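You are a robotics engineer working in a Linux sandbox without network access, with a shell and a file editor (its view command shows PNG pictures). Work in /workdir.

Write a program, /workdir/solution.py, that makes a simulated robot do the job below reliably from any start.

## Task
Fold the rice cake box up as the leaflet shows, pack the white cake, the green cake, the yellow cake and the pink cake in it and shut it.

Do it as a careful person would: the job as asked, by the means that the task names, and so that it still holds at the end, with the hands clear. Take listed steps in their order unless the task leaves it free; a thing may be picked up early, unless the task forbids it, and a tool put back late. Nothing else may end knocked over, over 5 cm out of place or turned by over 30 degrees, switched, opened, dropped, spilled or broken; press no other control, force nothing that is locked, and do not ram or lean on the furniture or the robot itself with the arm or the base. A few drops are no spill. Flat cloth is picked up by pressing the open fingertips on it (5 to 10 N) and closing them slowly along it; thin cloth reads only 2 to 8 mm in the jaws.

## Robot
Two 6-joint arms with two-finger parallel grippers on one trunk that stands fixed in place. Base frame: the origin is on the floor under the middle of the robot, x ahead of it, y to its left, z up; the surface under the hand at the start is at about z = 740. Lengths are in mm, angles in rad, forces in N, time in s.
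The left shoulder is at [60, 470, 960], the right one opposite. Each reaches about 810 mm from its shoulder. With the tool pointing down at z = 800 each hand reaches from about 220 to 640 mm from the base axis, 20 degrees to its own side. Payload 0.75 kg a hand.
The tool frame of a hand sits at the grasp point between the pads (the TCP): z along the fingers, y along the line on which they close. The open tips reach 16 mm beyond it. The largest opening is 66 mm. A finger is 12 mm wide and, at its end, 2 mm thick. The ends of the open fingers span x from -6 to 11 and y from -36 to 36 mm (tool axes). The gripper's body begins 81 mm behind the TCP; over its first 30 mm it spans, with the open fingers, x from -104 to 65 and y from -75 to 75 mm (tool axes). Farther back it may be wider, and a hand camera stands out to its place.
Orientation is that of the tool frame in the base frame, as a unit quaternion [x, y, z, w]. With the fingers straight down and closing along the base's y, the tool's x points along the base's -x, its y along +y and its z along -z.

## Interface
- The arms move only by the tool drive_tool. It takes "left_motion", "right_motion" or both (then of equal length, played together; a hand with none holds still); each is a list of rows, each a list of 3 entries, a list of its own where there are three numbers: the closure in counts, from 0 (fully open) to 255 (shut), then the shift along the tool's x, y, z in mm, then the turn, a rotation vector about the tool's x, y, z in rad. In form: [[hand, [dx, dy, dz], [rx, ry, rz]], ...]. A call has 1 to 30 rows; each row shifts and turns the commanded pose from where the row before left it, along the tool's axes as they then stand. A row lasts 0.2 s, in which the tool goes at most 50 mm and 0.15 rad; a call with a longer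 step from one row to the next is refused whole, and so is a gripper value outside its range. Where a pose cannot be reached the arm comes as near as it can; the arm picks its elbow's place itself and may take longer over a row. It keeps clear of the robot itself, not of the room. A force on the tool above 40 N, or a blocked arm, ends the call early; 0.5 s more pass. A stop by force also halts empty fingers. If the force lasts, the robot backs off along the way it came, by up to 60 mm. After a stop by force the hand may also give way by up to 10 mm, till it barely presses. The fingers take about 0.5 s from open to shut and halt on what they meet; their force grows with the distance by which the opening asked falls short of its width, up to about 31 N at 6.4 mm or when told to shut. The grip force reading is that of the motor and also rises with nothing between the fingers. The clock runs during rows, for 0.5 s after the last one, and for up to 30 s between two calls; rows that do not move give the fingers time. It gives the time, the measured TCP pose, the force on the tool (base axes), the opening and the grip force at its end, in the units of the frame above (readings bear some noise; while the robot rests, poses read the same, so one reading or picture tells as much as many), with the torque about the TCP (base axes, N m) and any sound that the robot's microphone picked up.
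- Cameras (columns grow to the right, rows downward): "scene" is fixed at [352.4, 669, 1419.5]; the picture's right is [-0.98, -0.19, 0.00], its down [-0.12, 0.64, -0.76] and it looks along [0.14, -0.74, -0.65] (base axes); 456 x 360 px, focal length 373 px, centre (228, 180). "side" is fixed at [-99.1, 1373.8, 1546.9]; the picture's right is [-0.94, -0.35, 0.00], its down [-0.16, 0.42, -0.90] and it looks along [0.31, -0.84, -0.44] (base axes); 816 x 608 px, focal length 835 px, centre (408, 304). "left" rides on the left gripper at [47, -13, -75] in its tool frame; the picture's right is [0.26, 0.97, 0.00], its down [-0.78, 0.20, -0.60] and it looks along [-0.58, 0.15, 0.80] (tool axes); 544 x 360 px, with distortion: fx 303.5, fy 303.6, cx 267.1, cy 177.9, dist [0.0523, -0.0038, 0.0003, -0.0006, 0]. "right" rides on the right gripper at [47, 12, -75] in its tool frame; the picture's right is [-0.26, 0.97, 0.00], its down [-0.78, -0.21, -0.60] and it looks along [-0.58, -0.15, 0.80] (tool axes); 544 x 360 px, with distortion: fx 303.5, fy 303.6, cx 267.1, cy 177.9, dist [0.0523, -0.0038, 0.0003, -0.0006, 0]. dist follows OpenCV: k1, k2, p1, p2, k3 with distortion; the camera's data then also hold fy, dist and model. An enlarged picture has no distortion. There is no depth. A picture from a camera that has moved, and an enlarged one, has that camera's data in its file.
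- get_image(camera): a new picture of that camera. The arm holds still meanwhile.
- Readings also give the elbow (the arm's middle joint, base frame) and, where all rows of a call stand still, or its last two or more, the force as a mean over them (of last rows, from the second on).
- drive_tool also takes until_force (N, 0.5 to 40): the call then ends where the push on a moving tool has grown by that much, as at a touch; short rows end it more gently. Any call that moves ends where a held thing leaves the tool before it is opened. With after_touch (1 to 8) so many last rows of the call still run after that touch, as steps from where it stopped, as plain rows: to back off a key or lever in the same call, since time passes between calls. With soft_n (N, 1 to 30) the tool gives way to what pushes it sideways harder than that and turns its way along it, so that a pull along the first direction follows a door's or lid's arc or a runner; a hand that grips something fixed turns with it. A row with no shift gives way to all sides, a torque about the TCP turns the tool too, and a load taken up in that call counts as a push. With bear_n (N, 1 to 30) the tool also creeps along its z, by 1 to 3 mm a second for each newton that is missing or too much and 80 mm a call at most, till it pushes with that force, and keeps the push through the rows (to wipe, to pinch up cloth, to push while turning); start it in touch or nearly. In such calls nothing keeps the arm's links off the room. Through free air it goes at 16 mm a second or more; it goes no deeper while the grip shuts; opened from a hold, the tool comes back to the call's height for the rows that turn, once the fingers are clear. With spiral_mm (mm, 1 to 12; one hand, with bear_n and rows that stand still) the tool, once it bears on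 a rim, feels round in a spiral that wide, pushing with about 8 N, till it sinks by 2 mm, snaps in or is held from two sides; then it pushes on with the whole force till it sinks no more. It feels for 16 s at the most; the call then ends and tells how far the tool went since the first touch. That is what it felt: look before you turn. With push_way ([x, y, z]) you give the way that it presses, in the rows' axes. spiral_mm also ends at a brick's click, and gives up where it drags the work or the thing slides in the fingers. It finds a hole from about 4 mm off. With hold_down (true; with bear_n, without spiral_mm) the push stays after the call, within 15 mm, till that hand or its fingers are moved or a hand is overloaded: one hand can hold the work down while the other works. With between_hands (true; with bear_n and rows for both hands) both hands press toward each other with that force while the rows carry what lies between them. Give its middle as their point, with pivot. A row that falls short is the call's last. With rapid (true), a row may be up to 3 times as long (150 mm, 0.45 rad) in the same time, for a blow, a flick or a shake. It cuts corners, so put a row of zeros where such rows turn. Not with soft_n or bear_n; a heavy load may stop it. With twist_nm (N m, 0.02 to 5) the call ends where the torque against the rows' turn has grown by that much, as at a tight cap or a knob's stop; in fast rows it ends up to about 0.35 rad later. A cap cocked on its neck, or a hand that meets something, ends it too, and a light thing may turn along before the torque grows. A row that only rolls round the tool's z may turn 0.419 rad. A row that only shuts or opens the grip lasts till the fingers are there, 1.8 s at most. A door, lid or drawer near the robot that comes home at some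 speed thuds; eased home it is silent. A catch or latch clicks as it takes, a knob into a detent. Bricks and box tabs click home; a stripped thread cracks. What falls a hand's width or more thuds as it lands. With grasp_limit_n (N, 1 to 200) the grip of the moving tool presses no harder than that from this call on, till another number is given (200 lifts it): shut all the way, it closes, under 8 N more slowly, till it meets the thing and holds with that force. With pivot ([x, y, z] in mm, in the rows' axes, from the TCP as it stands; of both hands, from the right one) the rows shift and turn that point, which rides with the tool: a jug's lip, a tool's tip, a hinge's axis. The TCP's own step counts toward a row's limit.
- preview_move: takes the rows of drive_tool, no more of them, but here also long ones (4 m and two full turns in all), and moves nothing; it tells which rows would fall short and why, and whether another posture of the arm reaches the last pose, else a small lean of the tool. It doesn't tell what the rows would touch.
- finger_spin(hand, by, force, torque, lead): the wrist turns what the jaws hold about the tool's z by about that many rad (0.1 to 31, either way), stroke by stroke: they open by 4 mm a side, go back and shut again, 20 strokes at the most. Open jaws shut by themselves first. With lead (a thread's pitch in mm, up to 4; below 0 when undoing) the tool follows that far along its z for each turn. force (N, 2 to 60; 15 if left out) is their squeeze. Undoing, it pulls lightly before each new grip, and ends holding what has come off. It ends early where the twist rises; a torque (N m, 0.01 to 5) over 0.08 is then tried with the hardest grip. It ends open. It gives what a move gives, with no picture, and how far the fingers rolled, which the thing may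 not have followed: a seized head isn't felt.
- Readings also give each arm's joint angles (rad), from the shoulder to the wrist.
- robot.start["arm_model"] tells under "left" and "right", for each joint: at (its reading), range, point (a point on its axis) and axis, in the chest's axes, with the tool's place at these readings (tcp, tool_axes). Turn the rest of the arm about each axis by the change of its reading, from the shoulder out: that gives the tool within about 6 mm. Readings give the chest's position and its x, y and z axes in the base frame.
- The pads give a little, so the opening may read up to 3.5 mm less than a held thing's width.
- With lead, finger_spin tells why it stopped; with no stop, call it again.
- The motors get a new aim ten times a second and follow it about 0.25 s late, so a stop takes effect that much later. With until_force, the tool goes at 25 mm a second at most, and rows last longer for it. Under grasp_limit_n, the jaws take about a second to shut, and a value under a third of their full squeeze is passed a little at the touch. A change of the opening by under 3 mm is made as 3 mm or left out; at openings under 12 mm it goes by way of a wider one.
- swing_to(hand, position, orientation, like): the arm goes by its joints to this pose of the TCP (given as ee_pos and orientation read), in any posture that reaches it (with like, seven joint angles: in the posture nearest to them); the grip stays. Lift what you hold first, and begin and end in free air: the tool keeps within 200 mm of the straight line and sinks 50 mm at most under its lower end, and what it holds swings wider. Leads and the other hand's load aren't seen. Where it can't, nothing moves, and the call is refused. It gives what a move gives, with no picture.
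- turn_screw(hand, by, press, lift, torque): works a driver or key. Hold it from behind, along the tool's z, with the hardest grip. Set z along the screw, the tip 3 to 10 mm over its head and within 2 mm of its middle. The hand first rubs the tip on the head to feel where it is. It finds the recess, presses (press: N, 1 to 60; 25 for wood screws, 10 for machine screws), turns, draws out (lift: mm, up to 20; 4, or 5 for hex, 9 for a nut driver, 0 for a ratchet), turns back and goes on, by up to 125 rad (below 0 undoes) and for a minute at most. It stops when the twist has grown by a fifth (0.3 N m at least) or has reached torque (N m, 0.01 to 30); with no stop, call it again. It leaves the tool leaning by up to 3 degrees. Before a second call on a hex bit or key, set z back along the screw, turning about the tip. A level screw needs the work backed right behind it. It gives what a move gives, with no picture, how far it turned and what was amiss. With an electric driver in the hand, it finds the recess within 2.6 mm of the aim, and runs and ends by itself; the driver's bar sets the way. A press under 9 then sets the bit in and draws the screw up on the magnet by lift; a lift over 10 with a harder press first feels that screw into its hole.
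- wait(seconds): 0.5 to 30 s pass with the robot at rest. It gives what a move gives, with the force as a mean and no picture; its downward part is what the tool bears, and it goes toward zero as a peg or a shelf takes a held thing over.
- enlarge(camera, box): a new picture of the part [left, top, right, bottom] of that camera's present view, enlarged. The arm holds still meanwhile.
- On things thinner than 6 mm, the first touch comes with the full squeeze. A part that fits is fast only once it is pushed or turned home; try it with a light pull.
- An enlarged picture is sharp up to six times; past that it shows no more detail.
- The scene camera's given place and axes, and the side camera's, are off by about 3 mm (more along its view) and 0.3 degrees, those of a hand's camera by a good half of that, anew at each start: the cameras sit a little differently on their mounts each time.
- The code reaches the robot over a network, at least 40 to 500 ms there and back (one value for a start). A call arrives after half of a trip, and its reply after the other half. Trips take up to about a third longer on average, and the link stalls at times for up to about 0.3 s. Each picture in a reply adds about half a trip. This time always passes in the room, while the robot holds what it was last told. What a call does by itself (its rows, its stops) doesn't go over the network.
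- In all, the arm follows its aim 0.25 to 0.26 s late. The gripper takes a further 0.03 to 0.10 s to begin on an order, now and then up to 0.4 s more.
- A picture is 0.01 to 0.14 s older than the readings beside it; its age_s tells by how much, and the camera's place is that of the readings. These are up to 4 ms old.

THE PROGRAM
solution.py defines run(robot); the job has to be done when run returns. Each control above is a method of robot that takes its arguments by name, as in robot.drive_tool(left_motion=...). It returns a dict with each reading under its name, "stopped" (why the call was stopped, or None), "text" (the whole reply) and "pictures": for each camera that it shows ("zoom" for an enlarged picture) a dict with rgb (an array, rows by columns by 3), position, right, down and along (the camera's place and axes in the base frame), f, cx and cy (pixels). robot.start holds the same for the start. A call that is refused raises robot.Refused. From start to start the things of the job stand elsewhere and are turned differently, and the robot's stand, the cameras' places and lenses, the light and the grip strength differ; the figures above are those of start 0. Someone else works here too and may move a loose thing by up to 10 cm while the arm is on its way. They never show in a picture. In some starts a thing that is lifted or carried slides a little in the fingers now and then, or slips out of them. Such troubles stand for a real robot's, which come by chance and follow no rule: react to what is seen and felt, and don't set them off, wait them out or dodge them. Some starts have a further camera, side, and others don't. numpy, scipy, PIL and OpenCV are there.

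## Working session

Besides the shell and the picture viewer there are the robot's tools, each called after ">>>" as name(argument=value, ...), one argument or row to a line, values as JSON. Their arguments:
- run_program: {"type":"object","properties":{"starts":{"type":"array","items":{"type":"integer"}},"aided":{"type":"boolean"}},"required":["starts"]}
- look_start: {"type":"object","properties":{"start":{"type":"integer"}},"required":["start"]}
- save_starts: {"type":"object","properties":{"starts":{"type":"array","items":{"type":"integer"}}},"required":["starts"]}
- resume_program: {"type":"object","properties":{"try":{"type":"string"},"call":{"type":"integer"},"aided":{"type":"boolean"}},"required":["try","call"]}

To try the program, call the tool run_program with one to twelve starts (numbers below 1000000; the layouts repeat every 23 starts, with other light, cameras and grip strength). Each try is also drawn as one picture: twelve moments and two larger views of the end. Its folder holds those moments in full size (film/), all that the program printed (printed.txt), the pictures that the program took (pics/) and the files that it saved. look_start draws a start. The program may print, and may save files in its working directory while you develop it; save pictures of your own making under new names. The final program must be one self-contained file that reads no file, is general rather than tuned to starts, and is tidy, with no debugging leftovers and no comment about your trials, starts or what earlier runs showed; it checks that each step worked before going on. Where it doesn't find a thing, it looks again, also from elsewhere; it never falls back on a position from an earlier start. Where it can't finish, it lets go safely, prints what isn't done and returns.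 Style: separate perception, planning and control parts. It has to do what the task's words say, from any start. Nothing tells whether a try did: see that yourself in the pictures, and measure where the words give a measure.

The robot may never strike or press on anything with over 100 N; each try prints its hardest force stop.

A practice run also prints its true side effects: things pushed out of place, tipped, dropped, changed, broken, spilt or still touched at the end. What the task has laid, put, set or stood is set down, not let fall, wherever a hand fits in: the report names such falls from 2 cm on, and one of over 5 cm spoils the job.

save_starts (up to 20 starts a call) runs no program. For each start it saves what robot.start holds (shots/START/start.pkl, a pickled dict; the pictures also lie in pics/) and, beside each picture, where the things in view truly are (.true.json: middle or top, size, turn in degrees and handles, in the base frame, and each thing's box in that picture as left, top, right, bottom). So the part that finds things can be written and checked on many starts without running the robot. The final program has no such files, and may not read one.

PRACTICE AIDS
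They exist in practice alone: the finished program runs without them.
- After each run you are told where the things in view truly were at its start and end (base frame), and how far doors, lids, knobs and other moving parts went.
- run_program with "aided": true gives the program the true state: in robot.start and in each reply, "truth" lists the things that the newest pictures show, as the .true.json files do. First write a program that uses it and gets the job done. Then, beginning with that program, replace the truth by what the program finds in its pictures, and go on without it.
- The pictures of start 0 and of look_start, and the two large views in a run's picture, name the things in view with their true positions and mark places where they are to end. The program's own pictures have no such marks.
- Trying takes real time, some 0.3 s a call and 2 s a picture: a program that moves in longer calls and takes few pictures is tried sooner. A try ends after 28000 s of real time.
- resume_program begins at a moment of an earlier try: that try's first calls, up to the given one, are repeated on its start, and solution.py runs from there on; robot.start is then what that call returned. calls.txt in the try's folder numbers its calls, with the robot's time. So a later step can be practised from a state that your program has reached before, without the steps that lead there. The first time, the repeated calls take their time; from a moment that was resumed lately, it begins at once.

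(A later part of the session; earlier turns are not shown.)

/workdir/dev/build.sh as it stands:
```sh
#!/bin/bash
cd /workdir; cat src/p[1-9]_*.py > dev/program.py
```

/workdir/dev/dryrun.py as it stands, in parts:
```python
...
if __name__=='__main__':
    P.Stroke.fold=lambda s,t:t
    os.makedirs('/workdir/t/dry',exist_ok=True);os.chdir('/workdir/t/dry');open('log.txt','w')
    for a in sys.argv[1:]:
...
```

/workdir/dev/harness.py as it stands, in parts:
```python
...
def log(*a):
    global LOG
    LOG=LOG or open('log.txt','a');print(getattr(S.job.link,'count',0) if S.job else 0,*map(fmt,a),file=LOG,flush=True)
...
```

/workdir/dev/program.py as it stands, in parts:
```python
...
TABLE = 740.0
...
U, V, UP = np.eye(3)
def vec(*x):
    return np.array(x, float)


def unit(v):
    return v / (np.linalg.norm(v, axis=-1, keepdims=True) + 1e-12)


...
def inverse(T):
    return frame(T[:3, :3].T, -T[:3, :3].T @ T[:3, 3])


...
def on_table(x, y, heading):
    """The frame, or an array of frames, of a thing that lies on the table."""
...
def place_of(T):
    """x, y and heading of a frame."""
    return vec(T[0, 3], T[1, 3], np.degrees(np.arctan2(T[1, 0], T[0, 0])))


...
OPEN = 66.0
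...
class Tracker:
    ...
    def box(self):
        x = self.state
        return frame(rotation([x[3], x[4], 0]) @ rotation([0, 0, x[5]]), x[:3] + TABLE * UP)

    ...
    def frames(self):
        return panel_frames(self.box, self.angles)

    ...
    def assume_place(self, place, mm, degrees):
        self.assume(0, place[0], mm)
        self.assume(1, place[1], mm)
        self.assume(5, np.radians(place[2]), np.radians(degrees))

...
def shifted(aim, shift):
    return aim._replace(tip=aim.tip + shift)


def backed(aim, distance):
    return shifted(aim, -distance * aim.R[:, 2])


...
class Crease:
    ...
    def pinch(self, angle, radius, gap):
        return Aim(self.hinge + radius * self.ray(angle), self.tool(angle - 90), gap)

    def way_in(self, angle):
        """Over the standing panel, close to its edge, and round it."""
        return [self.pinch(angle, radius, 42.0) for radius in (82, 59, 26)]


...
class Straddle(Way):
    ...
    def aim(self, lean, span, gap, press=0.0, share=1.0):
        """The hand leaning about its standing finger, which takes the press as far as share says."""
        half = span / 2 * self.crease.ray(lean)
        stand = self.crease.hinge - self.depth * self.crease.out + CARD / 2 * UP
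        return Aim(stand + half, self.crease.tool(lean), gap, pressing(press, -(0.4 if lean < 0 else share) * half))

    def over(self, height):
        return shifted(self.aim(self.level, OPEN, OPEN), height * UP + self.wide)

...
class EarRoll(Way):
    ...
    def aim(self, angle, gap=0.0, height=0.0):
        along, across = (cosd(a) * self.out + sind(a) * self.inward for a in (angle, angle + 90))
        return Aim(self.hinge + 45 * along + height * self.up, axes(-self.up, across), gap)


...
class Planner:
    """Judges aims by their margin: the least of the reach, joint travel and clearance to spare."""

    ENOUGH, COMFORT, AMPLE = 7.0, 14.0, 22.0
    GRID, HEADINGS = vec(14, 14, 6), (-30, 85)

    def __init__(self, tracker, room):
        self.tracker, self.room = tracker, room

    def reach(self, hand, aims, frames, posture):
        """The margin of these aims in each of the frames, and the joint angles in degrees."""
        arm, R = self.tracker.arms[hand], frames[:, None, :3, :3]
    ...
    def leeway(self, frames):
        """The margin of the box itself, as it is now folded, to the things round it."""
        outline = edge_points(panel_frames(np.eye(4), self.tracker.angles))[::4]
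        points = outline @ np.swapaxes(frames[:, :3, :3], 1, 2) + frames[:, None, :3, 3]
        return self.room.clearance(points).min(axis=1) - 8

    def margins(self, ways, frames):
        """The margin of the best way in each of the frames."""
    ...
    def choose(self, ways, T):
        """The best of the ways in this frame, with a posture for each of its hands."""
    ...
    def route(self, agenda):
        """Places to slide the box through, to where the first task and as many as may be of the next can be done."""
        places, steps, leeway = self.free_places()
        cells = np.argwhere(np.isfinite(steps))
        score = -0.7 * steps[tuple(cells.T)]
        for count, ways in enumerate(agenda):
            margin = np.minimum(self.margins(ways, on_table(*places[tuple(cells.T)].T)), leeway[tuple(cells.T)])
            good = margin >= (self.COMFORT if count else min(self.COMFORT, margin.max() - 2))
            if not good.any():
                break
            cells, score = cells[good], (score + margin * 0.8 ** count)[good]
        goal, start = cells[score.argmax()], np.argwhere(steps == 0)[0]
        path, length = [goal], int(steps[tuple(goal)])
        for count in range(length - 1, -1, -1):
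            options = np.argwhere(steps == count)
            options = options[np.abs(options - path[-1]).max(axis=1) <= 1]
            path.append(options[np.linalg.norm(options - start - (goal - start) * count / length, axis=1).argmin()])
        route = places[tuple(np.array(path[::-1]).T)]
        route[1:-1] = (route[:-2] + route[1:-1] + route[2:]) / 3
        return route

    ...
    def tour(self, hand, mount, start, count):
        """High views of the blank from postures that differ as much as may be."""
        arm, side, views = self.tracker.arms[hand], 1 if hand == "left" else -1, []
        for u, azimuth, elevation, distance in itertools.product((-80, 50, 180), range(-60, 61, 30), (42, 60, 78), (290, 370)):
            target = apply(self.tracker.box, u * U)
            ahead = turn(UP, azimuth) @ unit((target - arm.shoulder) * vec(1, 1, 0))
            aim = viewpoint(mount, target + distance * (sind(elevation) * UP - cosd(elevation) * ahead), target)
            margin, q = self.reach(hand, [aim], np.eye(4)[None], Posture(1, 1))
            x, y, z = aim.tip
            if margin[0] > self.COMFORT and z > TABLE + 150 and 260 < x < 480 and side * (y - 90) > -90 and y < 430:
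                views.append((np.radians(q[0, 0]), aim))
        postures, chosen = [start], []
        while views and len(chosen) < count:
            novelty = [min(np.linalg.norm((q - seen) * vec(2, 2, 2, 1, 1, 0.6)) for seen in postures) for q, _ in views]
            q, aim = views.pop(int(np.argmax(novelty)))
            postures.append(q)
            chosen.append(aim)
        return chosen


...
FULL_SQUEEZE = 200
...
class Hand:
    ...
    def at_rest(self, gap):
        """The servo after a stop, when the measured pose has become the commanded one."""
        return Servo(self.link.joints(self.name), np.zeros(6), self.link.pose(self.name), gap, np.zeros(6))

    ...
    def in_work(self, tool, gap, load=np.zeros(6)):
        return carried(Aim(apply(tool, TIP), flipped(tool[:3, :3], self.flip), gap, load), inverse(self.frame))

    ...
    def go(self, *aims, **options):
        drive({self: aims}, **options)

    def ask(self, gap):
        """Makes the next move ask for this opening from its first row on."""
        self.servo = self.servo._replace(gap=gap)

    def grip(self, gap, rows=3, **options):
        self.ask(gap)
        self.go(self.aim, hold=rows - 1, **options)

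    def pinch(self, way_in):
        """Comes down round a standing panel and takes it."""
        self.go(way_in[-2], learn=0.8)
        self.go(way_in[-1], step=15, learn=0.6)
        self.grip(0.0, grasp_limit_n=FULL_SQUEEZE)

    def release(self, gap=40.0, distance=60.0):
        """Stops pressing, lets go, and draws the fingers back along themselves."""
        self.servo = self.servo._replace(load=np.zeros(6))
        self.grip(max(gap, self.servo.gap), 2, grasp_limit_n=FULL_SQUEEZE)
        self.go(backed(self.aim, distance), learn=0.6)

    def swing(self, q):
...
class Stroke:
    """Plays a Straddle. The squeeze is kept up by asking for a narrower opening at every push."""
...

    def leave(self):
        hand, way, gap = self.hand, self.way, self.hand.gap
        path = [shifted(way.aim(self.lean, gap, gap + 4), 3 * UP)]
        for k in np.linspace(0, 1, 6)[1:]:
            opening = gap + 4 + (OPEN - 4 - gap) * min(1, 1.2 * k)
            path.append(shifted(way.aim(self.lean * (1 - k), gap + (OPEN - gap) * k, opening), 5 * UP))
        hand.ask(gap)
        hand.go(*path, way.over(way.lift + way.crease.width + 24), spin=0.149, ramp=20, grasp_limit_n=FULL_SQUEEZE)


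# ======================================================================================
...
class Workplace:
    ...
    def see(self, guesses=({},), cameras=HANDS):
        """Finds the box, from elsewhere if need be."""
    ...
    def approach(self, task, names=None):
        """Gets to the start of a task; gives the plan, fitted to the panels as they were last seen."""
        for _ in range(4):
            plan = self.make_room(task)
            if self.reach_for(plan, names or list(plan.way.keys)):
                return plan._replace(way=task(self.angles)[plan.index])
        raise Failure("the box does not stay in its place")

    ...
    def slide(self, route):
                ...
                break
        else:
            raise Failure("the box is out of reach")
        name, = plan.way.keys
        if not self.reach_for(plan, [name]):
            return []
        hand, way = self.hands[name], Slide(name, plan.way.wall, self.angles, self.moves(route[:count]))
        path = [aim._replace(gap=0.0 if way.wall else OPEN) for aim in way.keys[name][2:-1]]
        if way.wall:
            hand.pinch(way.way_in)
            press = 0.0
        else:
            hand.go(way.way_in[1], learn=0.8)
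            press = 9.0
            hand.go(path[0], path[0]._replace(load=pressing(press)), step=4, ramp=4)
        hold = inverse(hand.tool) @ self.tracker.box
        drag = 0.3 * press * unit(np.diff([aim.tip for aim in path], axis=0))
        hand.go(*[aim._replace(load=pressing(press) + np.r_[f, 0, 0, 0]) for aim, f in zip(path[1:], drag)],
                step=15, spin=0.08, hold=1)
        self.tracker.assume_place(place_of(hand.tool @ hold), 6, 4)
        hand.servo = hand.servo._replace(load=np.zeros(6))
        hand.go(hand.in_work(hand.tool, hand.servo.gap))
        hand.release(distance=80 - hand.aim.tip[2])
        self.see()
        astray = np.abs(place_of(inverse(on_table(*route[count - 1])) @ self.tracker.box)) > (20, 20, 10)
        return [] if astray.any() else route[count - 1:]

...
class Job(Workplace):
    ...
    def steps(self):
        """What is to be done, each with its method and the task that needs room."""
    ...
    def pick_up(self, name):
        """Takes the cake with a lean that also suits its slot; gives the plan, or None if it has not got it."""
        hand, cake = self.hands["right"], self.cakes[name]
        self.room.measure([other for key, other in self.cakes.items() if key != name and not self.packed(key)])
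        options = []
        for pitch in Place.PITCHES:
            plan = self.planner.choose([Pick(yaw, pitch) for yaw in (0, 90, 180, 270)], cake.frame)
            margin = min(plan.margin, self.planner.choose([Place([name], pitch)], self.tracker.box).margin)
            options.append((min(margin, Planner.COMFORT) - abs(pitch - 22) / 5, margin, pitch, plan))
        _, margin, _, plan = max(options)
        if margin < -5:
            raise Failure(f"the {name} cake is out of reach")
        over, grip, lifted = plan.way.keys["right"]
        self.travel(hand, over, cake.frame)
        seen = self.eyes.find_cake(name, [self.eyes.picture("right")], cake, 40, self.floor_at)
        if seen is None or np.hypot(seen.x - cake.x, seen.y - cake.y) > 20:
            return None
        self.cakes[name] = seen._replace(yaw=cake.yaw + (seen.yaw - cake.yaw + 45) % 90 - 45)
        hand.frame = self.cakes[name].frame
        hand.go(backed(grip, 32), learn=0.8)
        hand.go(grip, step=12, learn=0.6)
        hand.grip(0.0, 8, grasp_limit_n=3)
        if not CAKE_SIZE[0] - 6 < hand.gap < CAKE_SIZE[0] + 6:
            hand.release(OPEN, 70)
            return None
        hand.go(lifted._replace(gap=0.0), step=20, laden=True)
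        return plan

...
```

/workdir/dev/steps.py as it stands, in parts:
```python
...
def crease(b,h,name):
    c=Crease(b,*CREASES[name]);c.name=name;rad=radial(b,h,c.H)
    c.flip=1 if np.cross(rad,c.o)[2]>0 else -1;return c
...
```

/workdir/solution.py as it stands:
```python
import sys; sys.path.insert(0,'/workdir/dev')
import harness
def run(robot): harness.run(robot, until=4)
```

```bash
cd /workdir; cat > dev/ed.py <<'EOF'
def sub(path, old, new):
    s=open(path).read(); assert s.count(old)==1,(path,old[:60],s.count(old))
    open(path,'w').write(s.replace(old,new))
def between(path, a, b, new):
    s=open(path).read(); assert s.count(a)==1,(a,s.count(a)); i=s.index(a); j=s.index(b,i) if b else len(s)
    open(path,'w').write(s[:i]+new+s[j:])
p1,p2,p3,p4,p5=[f'/workdir/src/{n}.py' for n in('p1_model','p2_perception','p3_planning','p4_control','p5_job')]
EOF
python3 - <<'EOF'
import sys; sys.path.insert(0,'dev')
from ed import *
between(p3,'''        score = -0.7 * steps[tuple(cells.T)]''','''        path, length = [goal]''','''        frames, leeway = on_table(*places[tuple(cells.T)].T), leeway[tuple(cells.T)]
        score, open_to = -0.6 * steps[tuple(cells.T)], np.arange(len(cells))
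        for count, ways in enumerate(agenda):
            margin = np.minimum(self.margins(ways, frames[open_to]), leeway[open_to])
            good = margin >= (self.COMFORT if count else min(self.COMFORT, margin.max() - 2))
            open_to = open_to[good]
            score[open_to] += (8 + np.minimum(margin[good], 18)) * 0.85 ** count if count else 1000 + 2 * margin[good]
            if not good.any():
                break
        goal, start = cells[score.argmax()], np.argwhere(steps == 0)[0]
''')
sub(p3,'ENOUGH, COMFORT, AMPLE = 7.0, 14.0, 22.0','ENOUGH, COMFORT, AMPLE = 6.0, 10.0, 22.0')
sub(p3,'if margin[0] > self.COMFORT and z > TABLE','if margin[0] > 14 and z > TABLE')
sub(p5,'min(margin, Planner.COMFORT) - abs','min(margin, 14) - abs')
sub(p5,'''        for _ in range(4):
            ways = task(self.angles)
            plan = self.planner.choose(ways, self.tracker.box)
            if min(plan.margin, *self.planner.leeway(self.tracker.box[None])) >= Planner.ENOUGH:
''','''        for needed in Planner.ENOUGH * vec(1, 0.7, 0.5, 0.3, 0.1):
            ways = task(self.angles)
            plan = self.planner.choose(ways, self.tracker.box)
            if min(plan.margin, *self.planner.leeway(self.tracker.box[None])) >= needed:
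''')
between(p5,'''        if way.wall:
            hand.pinch''','''        self.see()
        astray''','''        if way.wall:
            hand.pinch(way.way_in)
            hold = inverse(hand.tool) @ self.tracker.box
            hand.go(*path[1:], step=15, spin=0.08, hold=1)
        else:
            hand.go(way.way_in[1], learn=0.8)
            hand.go(path[0], step=4)
            hold = inverse(hand.tool) @ self.tracker.box
            hand.drag(path)
        self.tracker.assume_place(place_of(hand.tool @ hold), 6, 4)
        hand.go(hand.in_work(hand.tool, hand.servo.gap))
        hand.release(distance=80 - hand.aim.tip[2])
''')
sub(p4,'''        self.grip(max(gap, self.servo.gap), 2, grasp_limit_n=FULL_SQUEEZE)
        self.go(backed(self.aim, distance), learn=0.6)
''','''        self.grip(max(gap, self.servo.gap), 2)
        self.go(backed(self.aim, distance), learn=0.6, grasp_limit_n=FULL_SQUEEZE)

    def drag(self, path):
        """Bears on the card under the fingertips and takes it along the path."""
        pulls = 3.5 * unit(np.diff([aim.tip for aim in path], axis=0))
        self.go(*path[:1] * 7, *[aim._replace(load=np.r_[pull, 0, 0, 0]) for aim, pull in zip(path[1:], pulls)],
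                step=21, ramp=8, hold=1, bear_n=8)
        self.servo = self.at_rest(self.servo.gap)
''')
between(p4,'''    def leave(self):''',None,'''    def leave(self):
        hand, way, gap = self.hand, self.way, self.hand.gap
        hand.ask(gap)
        hand.go(shifted(way.aim(self.lean, gap, gap + 4), 3 * UP), spin=0.149, ramp=20)
        path = []
        for k in np.linspace(0, 1, 6)[1:]:
            opening = gap + 4 + (OPEN - 4 - gap) * min(1, 1.2 * k)
            path.append(shifted(way.aim(self.lean * (1 - k), gap + (OPEN - gap) * k, opening), 5 * UP))
        hand.go(*path, way.over(way.lift + way.crease.width + 24), spin=0.149, grasp_limit_n=FULL_SQUEEZE)
''')
s=open('dev/dryrun.py').read()
s=s.replace("    P.Stroke.fold=lambda s,t:t\n","    P.Stroke.fold=lambda s,t:t;P.STIFFNESS=P.STIFFNESS*1e6;P.FRICTION=P.FRICTION*0\n")
open('dev/dryrun.py','w').write(s)
EOF
cat > dev/drysum.sh <<'EOF'
#!/bin/bash
sed 's/^[0-9]* //' /workdir/t/dry/log.txt | awk '/####/{printf "\n%s",$0;n=0;next} /^=/{n++;next} /^route/{printf " |%d %s %s %s",n,$6,$7,$8;next} /FAIL/{printf " %d %s",n,$0} /jump/{printf " J%d",n} /^reach/{split($3,a,"=");if(a[2]<8)printf " m%d:%s%s",n,substr($2,1,2),a[2]}' | sed 's/\.[0-9]//g' | cut -c1-330; echo
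EOF
chmod +x dev/drysum.sh; dev/build.sh; cd dev; time python3 dryrun.py 071_start0 054_start1 071_start25 054_start7 071_start32 054_start10 071_start35 071_start39 071_start41 2>&1 | tail; ./drysum.sh
```

```text
##### 071_start0 [314 110 -23] |7 [384 236 12] |11 [369 138 37] |12 [369 39 79] |21 [355 53 67]
##### 054_start1 [380 185 8] |4 [380 227 8] |11 [352 143 39] |12 [394 59 81] |13 [338 143 39] |14 [366 45 81] |21 [366 73 62]
##### 071_start25 [323 237 1] |1 [379 195 1] |11 [393 153 25] |12 [393 167 73] |13 [365 195 49] |14 [337 237 43] |16 [323 167 73] |17 [309 139 79] |19 [323 125 25] m19:Sl3 |20 [309 153 79] m20:Sl3 20 FAIL the pink cake is out of reach
##### 054_start7 [323 154 20] J1 |4 [393 238 8] |11 [323 84 44] |14 [336 238 44] |16 [322 112 74]
##### 071_start32 [270 149 -17] |1 [326 135 -17] |7 [368 93 0] |10 [340 135 42] |12 [396 65 84] |13 [340 163 42] |14 [382 50 84] J19 J19 J19 J19 J19 J19 J19 |21 [368 51 78] |21 [368 51 78] 21 FAIL there is no place within reach to work on the box
##### 054_start10 [404 295 25] |11 [362 141 37] |12 [390 183 73] |13 [404 225 55] |14 [362 267 55] |16 [320 127 73] 17 FAIL the white cake is out of reach
##### 071_start35 [448 267 74] |5 [448 365 32] |11 [350 182 32] |11 [350 182 32] m11:Fr2 |11 [364 168 32] |12 [392 182 74] |13 [420 224 56] |14 [364 280 50] |16 [322 224 74] |17 [308 154 80] |19 [308 140 20] m19:Sl4 19 FAIL the box is out of reach
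##### 071_start39 [371 297 12] |1 [385 241 12] |11 [343 157 43] |12 [413 213 79] |13 [413 255 60] |14 [301 17 84] |21 [329 143 72]
##### 071_start41 [313 279 -13] |1 [369 447 -13] |4 [439 363 34] |11 [355 195 28] |11 [355 195 28] 11 FAIL there is no place within reach to work on the box

real	0m57.918s
user	0m57.456s
sys	0m0.404s
```

```bash
cd /workdir; ls; wc -l src/*.py; cat stub.sh; cat dev/build.sh
```

```text
dev
pics
runs
shots
solution.py
src
src_ctx9
start0
stub.sh
t
   324 src/p1_model.py
   480 src/p2_perception.py
   557 src/p3_planning.py
   268 src/p4_control.py
   527 src/p5_job.py
  2156 total
#!/bin/bash
# usage: stub.sh "until=5, stage='...'"
cd /workdir; dev/build.sh
cat > solution.py <<EOT
import sys; sys.path.insert(0,'/workdir/dev')
import harness
def run(robot): harness.run(robot, $1)
EOT
#!/bin/bash
cd /workdir; cat src/p[1-9]_*.py > dev/program.py
```

```bash
cd /workdir; cat src/p1_model.py
```

```text
"""Folds the rice cake box, packs the four cakes into it and shuts the lid.

Lengths are in mm, forces in N and angles in degrees, except joint angles, which are in rad.
The box frame has u towards the lid, v to the left of that and z up from the table.

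Parts: models of the box and the arms, perception, planning, control, and the job itself.
"""
import itertools
import re
from collections import namedtuple
from contextlib import suppress
from functools import partial

import cv2
import numpy as np
from scipy import ndimage
from scipy.spatial import cKDTree
from scipy.spatial.transform import Rotation

TABLE = 740.0
HANDS = ("left", "right")
CAKES = ("white", "green", "yellow", "pink")
CAKE_SIZE = (49.0, 49.0, 30.0)
BOARD_THICKNESS = 12.0


class Failure(Exception):
    """A step that cannot be done."""


# ======================================================================================
# Geometry
# ======================================================================================

U, V, UP = np.eye(3)


def vec(*x):
    return np.array(x, float)


def unit(v):
    return v / (np.linalg.norm(v, axis=-1, keepdims=True) + 1e-12)


def dot(a, b):
    return np.sum(a * b, axis=-1)


def sind(a):
    return np.sin(np.radians(a))


def cosd(a):
    return np.cos(np.radians(a))


def rotation(rotvec):
    return cv2.Rodrigues(np.asarray(rotvec, float))[0]


def rotvec_of(R):
    return Rotation.from_matrix(R).as_rotvec()


def turn(axis, degrees):
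    return rotation(axis * np.radians(degrees))


def axes(z, y):
    """The rotation with this z axis and a y axis as near to y as may be."""
    z = unit(z)
    y = unit(y - z * (y @ z))
    return np.column_stack([np.cross(y, z), y, z])


def frame(R, origin):
    T = np.eye(4)
    T[:3, :3], T[:3, 3] = R, origin
    return T


def inverse(T):
    return frame(T[:3, :3].T, -T[:3, :3].T @ T[:3, 3])


def apply(T, points):
    return np.asarray(points, float) @ T[:3, :3].T + T[:3, 3]


def apply_each(frames, points):
    return np.einsum("nij,nj->ni", frames[:, :3, :3], points) + frames[:, :3, 3]


def about(R, centre):
    return frame(R, centre - R @ centre)


def nudge(x):
    """The motion given by a shift and a rotation vector."""
    return frame(rotation(x[3:]), x[:3])


def twists(R, centre):
    """Twists of unit shifts along, and unit turns about, the axes R through centre."""
    return np.block([[R.T, np.zeros((3, 3))], [np.cross(centre, R.T), R.T]])


def on_table(x, y, heading):
    """The frame, or an array of frames, of a thing that lies on the table."""
    T = np.zeros(np.shape(x) + (4, 4))
    T[..., 0, 0] = T[..., 1, 1] = cosd(heading)
    T[..., 1, 0], T[..., 0, 1] = sind(heading), -sind(heading)
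    T[..., 0, 3], T[..., 1, 3], T[..., 2, 3] = x, y, TABLE
    T[..., 2, 2] = T[..., 3, 3] = 1
    return T


def place_of(T):
    """x, y and heading of a frame."""
    return vec(T[0, 3], T[1, 3], np.degrees(np.arctan2(T[1, 0], T[0, 0])))


# ======================================================================================
# Model of the box: rigid panels on hinges
# ======================================================================================

CARD = 3.0
Panel = namedtuple("Panel", "parent pivot axis outline creases")
Edges = namedtuple("Edges", "panel parent point along outward")
Silhouette = namedtuple("Silhouette", "panel local point along across on_table")


def box_panels():
    panels = {}

    def add(name, parent, pivot, axis, outline, creases):
        panels[name] = Panel(parent, vec(*pivot, CARD / 2), vec(*axis, 0), np.array(outline, float), creases)

    def both_ways(half):
        return half + [(u, -v) for u, v in reversed(half)]

    add("base", None, (0, 0), (1, 0), both_ways([(-81.8, 86.5), (81.5, 86.5)]), (0, 1, 2, 3))
    add("front", "base", (-81.8, 0), (0, 1), both_ways([(-130.8, 88), (-81.8, 88)]), (1, 3))
    add("top", "front", (-130.8, 0), (0, 1), both_ways([(-137.9, 84.5), (-130.8, 84.5)]), (1, 3))
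    add("inner", "top", (-137.9, 0), (0, 1), both_ways(
        [(-184.5, 29.5), (-187.5, 31.5), (-187.5, 64), (-184.5, 66), (-184.5, 81.5), (-137.9, 84.5)]), (5,))
    add("back", "base", (81.5, 0), (0, -1), both_ways([(81.5, 87), (130.7, 87)]), (1, 3))
    add("lid", "back", (130.7, 0), (0, -1), both_ways([(130.7, 82.4), (283.5, 82.4)]), (0, 1, 2, 3))
    add("flap", "lid", (283.5, 0), (0, -1), both_ways([(283.5, 77.2), (324.3, 66)]), (3,))
    side = [(-78.2, 86.5), (-78.2, 135.8), (78.2, 135.8), (78.2, 86.5)]
    front_ear = [(-78.2, 89.7), (-138.2, 89.7), (-138.2, 123.8), (-118, 134), (-78.2, 134)]
    back_ear = [(78.2, 89.7), (134.5, 89.7), (134.5, 124), (114.7, 134), (78.2, 134)]
    wing = [(137.3, 82), (139, 90), (144, 98.5), (153, 106.5), (166, 115), (182, 123.6), (260.5, 123.6), (276.5, 82)]
    for sign, word in ((1, "left"), (-1, "right")):
        mirror, wall = vec(1, sign), word + " side"
        add(wall, "base", (0, sign * 86.5), (sign, 0), side * mirror, (0, 2, 3))
        add(word + " front ear", wall, (-78.2, 0), (0, 1), front_ear * mirror, (4,))
        add(word + " back ear", wall, (78.2, 0), (0, -1), back_ear * mirror, (4,))
        add(word + " wing", "lid", (0, sign * 82), (sign, 0), wing * mirror, (7,))
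    return panels


PANELS = box_panels()
NAMES = list(PANELS)
HINGES = NAMES[1:]


def edge_samples(spacing=5.0):
    """Points along the cut edges (parent -1) and along each panel's own crease."""
    rows = []
    for index, panel in enumerate(PANELS.values()):
        starts, ends = panel.outline, np.roll(panel.outline, -1, axis=0)
        winding = np.sign(np.sum(starts[:, 0] * ends[:, 1] - starts[:, 1] * ends[:, 0]))
        for i, (a, b) in enumerate(zip(starts, ends)):
            length, along = np.linalg.norm(b - a), vec(*unit(b - a), 0)
            off_hinge = np.linalg.norm(np.cross(vec(*(a + b) / 2, CARD / 2) - panel.pivot, panel.axis))
            crease = i in panel.creases
            if length < 6 or (crease and (panel.parent is None or off_hinge > 0.1)):
                continue
            count = max(1, int(length / spacing))
            for j in range(count):
                point = vec(*a, CARD / 2) + along * (1.5 + (length - 3) * (j + 0.5) / count)
                parent = NAMES.index(panel.parent) if crease else -1
                rows.append((index, parent, point, along, winding * np.cross(along, UP)))
    return Edges(*map(np.array, zip(*rows)))


def hangs_on(name, hinge):
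    return name == hinge or (name != "base" and hangs_on(PANELS[name].parent, hinge))


EDGES = edge_samples()
MOVED_BY = np.array([[hangs_on(name, hinge) for hinge in HINGES] for name in NAMES], float)


def panel_frames(base, angles):
    """The frame of every panel, in the order of NAMES."""
    frames = {"base": base}
    for name in HINGES:
        panel = PANELS[name]
        frames[name] = frames[panel.parent] @ about(turn(panel.axis, angles.get(name, 0.0)), panel.pivot)
    return np.array(list(frames.values()))


def edge_points(frames):
    return apply_each(frames[EDGES.panel], EDGES.point)


def in_polygon(polygon, points):
    a, b = polygon, np.roll(polygon, -1, axis=0)
    x, y = points[:, :1], points[:, 1:2]
    rise = np.where(np.abs(b[:, 1] - a[:, 1]) < 1e-9, 1e-9, b[:, 1] - a[:, 1])
    crossings = ((a[:, 1] > y) != (b[:, 1] > y)) & (x < a[:, 0] + (y - a[:, 1]) * (b[:, 0] - a[:, 0]) / rise)
    return crossings.sum(axis=1) % 2 == 1


def face_points(frames, spacing=10):
    """Points all over the box: along its edges and on a grid across its panels."""
    grid = np.mgrid[-190:330:spacing, -135:136:spacing, 3:4].reshape(3, -1).T
    faces = [apply(T, grid[in_polygon(panel.outline, grid)]) for T, panel in zip(frames, PANELS.values())]
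    return np.vstack([edge_points(frames), *faces])


def first_hit(frames, eye, points, own):
    """Where each ray from the eye first meets a panel other than its own; 1 is at the point."""
    nearest = np.full(len(points), np.inf)
    for index, panel in enumerate(PANELS.values()):
        to_panel = inverse(frames[index])
        start = apply(to_panel, eye)
        rays = apply(to_panel, points) - start
        t = (CARD / 2 - start[2]) / np.where(np.abs(rays[:, 2]) < 1e-9, 1e-9, rays[:, 2])
        hit = (t > 0) & (own != index) & in_polygon(panel.outline, start[:2] + t[:, None] * rays[:, :2])
        nearest[hit] = np.minimum(nearest[hit], t[hit])
    return nearest


def silhouette(eye, frames):
    """The edge samples that stand out against the table or against a panel well behind them."""
    R = frames[EDGES.panel, :3, :3]
    point = edge_points(frames)
    along, outward = (np.einsum("nij,nj->ni", R, d) for d in (EDGES.along, EDGES.outward))
    distance = np.linalg.norm(eye - point, axis=1)
    across = unit(np.cross(along, eye - point))
    across *= np.sign(dot(across, outward))[:, None]
    into_parent = np.einsum("nij,nj->ni", frames[EDGES.parent, :3, :3], EDGES.outward)
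    cut = EDGES.parent < 0
    folded_away = (dot(into_parent, across) < -0.15) & (dot(outward, across) > 0.15)
    corner = R[:, :, 2] * np.sign(dot(R[:, :, 2], across))[:, None]
    shift = CARD / 2 * np.where(cut[:, None], corner, across)
    point = point + shift
    inside, beside, beyond = (first_hit(frames, eye, point + across * d, EDGES.panel) for d in (-1, 2.5, 6))
    keep = (cut | folded_away) & ((inside - 1) * distance > -5) & ((beside - 1) * distance > 8)
    local = EDGES.point + np.einsum("nji,nj->ni", R, shift)
    free = np.isinf(beside) & np.isinf(beyond)
    return Silhouette(*(a[keep] for a in (EDGES.panel, local, point, along, across, free)))


# ======================================================================================
# Model of the arms
# ======================================================================================

JOINTS = [0, 1, 3, 4, 5, 6]
TIP = vec(0, 0, 16)
OPEN = 66.0
STAND_LOW, STAND_HIGH = vec(-400, -600, 793), vec(180, 600, 833)
HAND_BALLS = np.array([
    (0, 38, -8, 12), (0, -38, -8, 12), (3, 44, -50, 22), (3, -44, -50, 22), (3, 57, -97, 21), (3, -57, -97, 21),
    (3, 22, -97, 24), (3, -22, -97, 24), (45, 0, -76, 22), (-78, 0, -122, 30), (-6, 0, -145, 34), (0, 0, -200, 36),
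], float)


def wrap(angle):
    return (angle + np.pi) % (2 * np.pi) - np.pi


class Arm:
    """Kinematics of one arm: a waist, two links and a spherical wrist."""

    def __init__(self, model, chest):
        self.limits = np.array(model["range"])[JOINTS]
        self.points = np.array(model["point"])[JOINTS] + chest
        self.axes = unit(np.array(model["axis"])[JOINTS])
        self.tool = frame(Rotation.from_matrix(np.array(model["tool_axes"]).T).as_matrix(), model["tcp"] + chest)
        self.tool, self.points, self.axes = self.chain(-np.array(model["at"])[JOINTS])
        self.shoulder, self.sense = self.points[1], np.sign(self.axes[0, 2])
        upper = self.points[2] - self.shoulder
        self.upper, self.crank = np.linalg.norm(upper), np.arctan2(upper[0], upper[2])
        self.fore = np.linalg.norm(self.points[4] - self.points[2])
        self.hand = np.linalg.norm(self.tool[:3, 3] - self.points[4])

    def chain(self, q):
        """The tool frame, and a point on and the direction of every joint axis."""
        T, points, directions = np.eye(4), [], []
        for point, axis, angle in zip(self.points, self.axes, q):
            points.append(apply(T, point))
            directions.append(T[:3, :3] @ axis)
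            T = T @ about(rotation(axis * angle), point)
        return T @ self.tool, np.array(points), np.array(directions)

    def forward(self, q):
        return self.chain(q)[0]

    def solve(self, tcp, R, bend):
        """Joint angles for any array of poses, with the wrist bent one way (+1) or the other (-1).

        Also gives the reach to spare and the middle of the forearm.
        """
        wrist = tcp - R[..., 2] * self.hand - self.shoulder
        distance = np.linalg.norm(wrist, axis=-1)
        waist = np.arctan2(wrist[..., 1], wrist[..., 0])
        line = np.arccos(wrist[..., 2] / distance)
        excess = self.upper ** 2 - self.fore ** 2
        upper = line - np.arccos(np.clip((distance ** 2 + excess) / (2 * self.upper * distance), -1, 1))
        fore = line + np.arccos(np.clip((distance ** 2 - excess) / (2 * self.fore * distance), -1, 1))
        y = np.stack([-np.sin(waist), np.cos(waist), np.zeros_like(waist)], axis=-1)
        z = np.stack([np.cos(waist) * np.sin(fore), np.sin(waist) * np.sin(fore), np.cos(fore)], axis=-1)
        M = np.stack([np.cross(y, z), y, z], axis=-2) @ R
        roll = np.arctan2(bend * M[..., 1, 2], bend * M[..., 0, 2])
        pitch = bend * np.arccos(np.clip(M[..., 2, 2], -1, 1))
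        twist = np.arctan2(bend * M[..., 2, 1], -bend * M[..., 2, 0])
        lift = upper - self.crank
        q = np.stack([self.sense * waist, lift, fore - lift, self.sense * roll, pitch, self.sense * twist], axis=-1)
        return q, self.upper + self.fore - distance, self.shoulder + wrist - z * self.fore / 3
```

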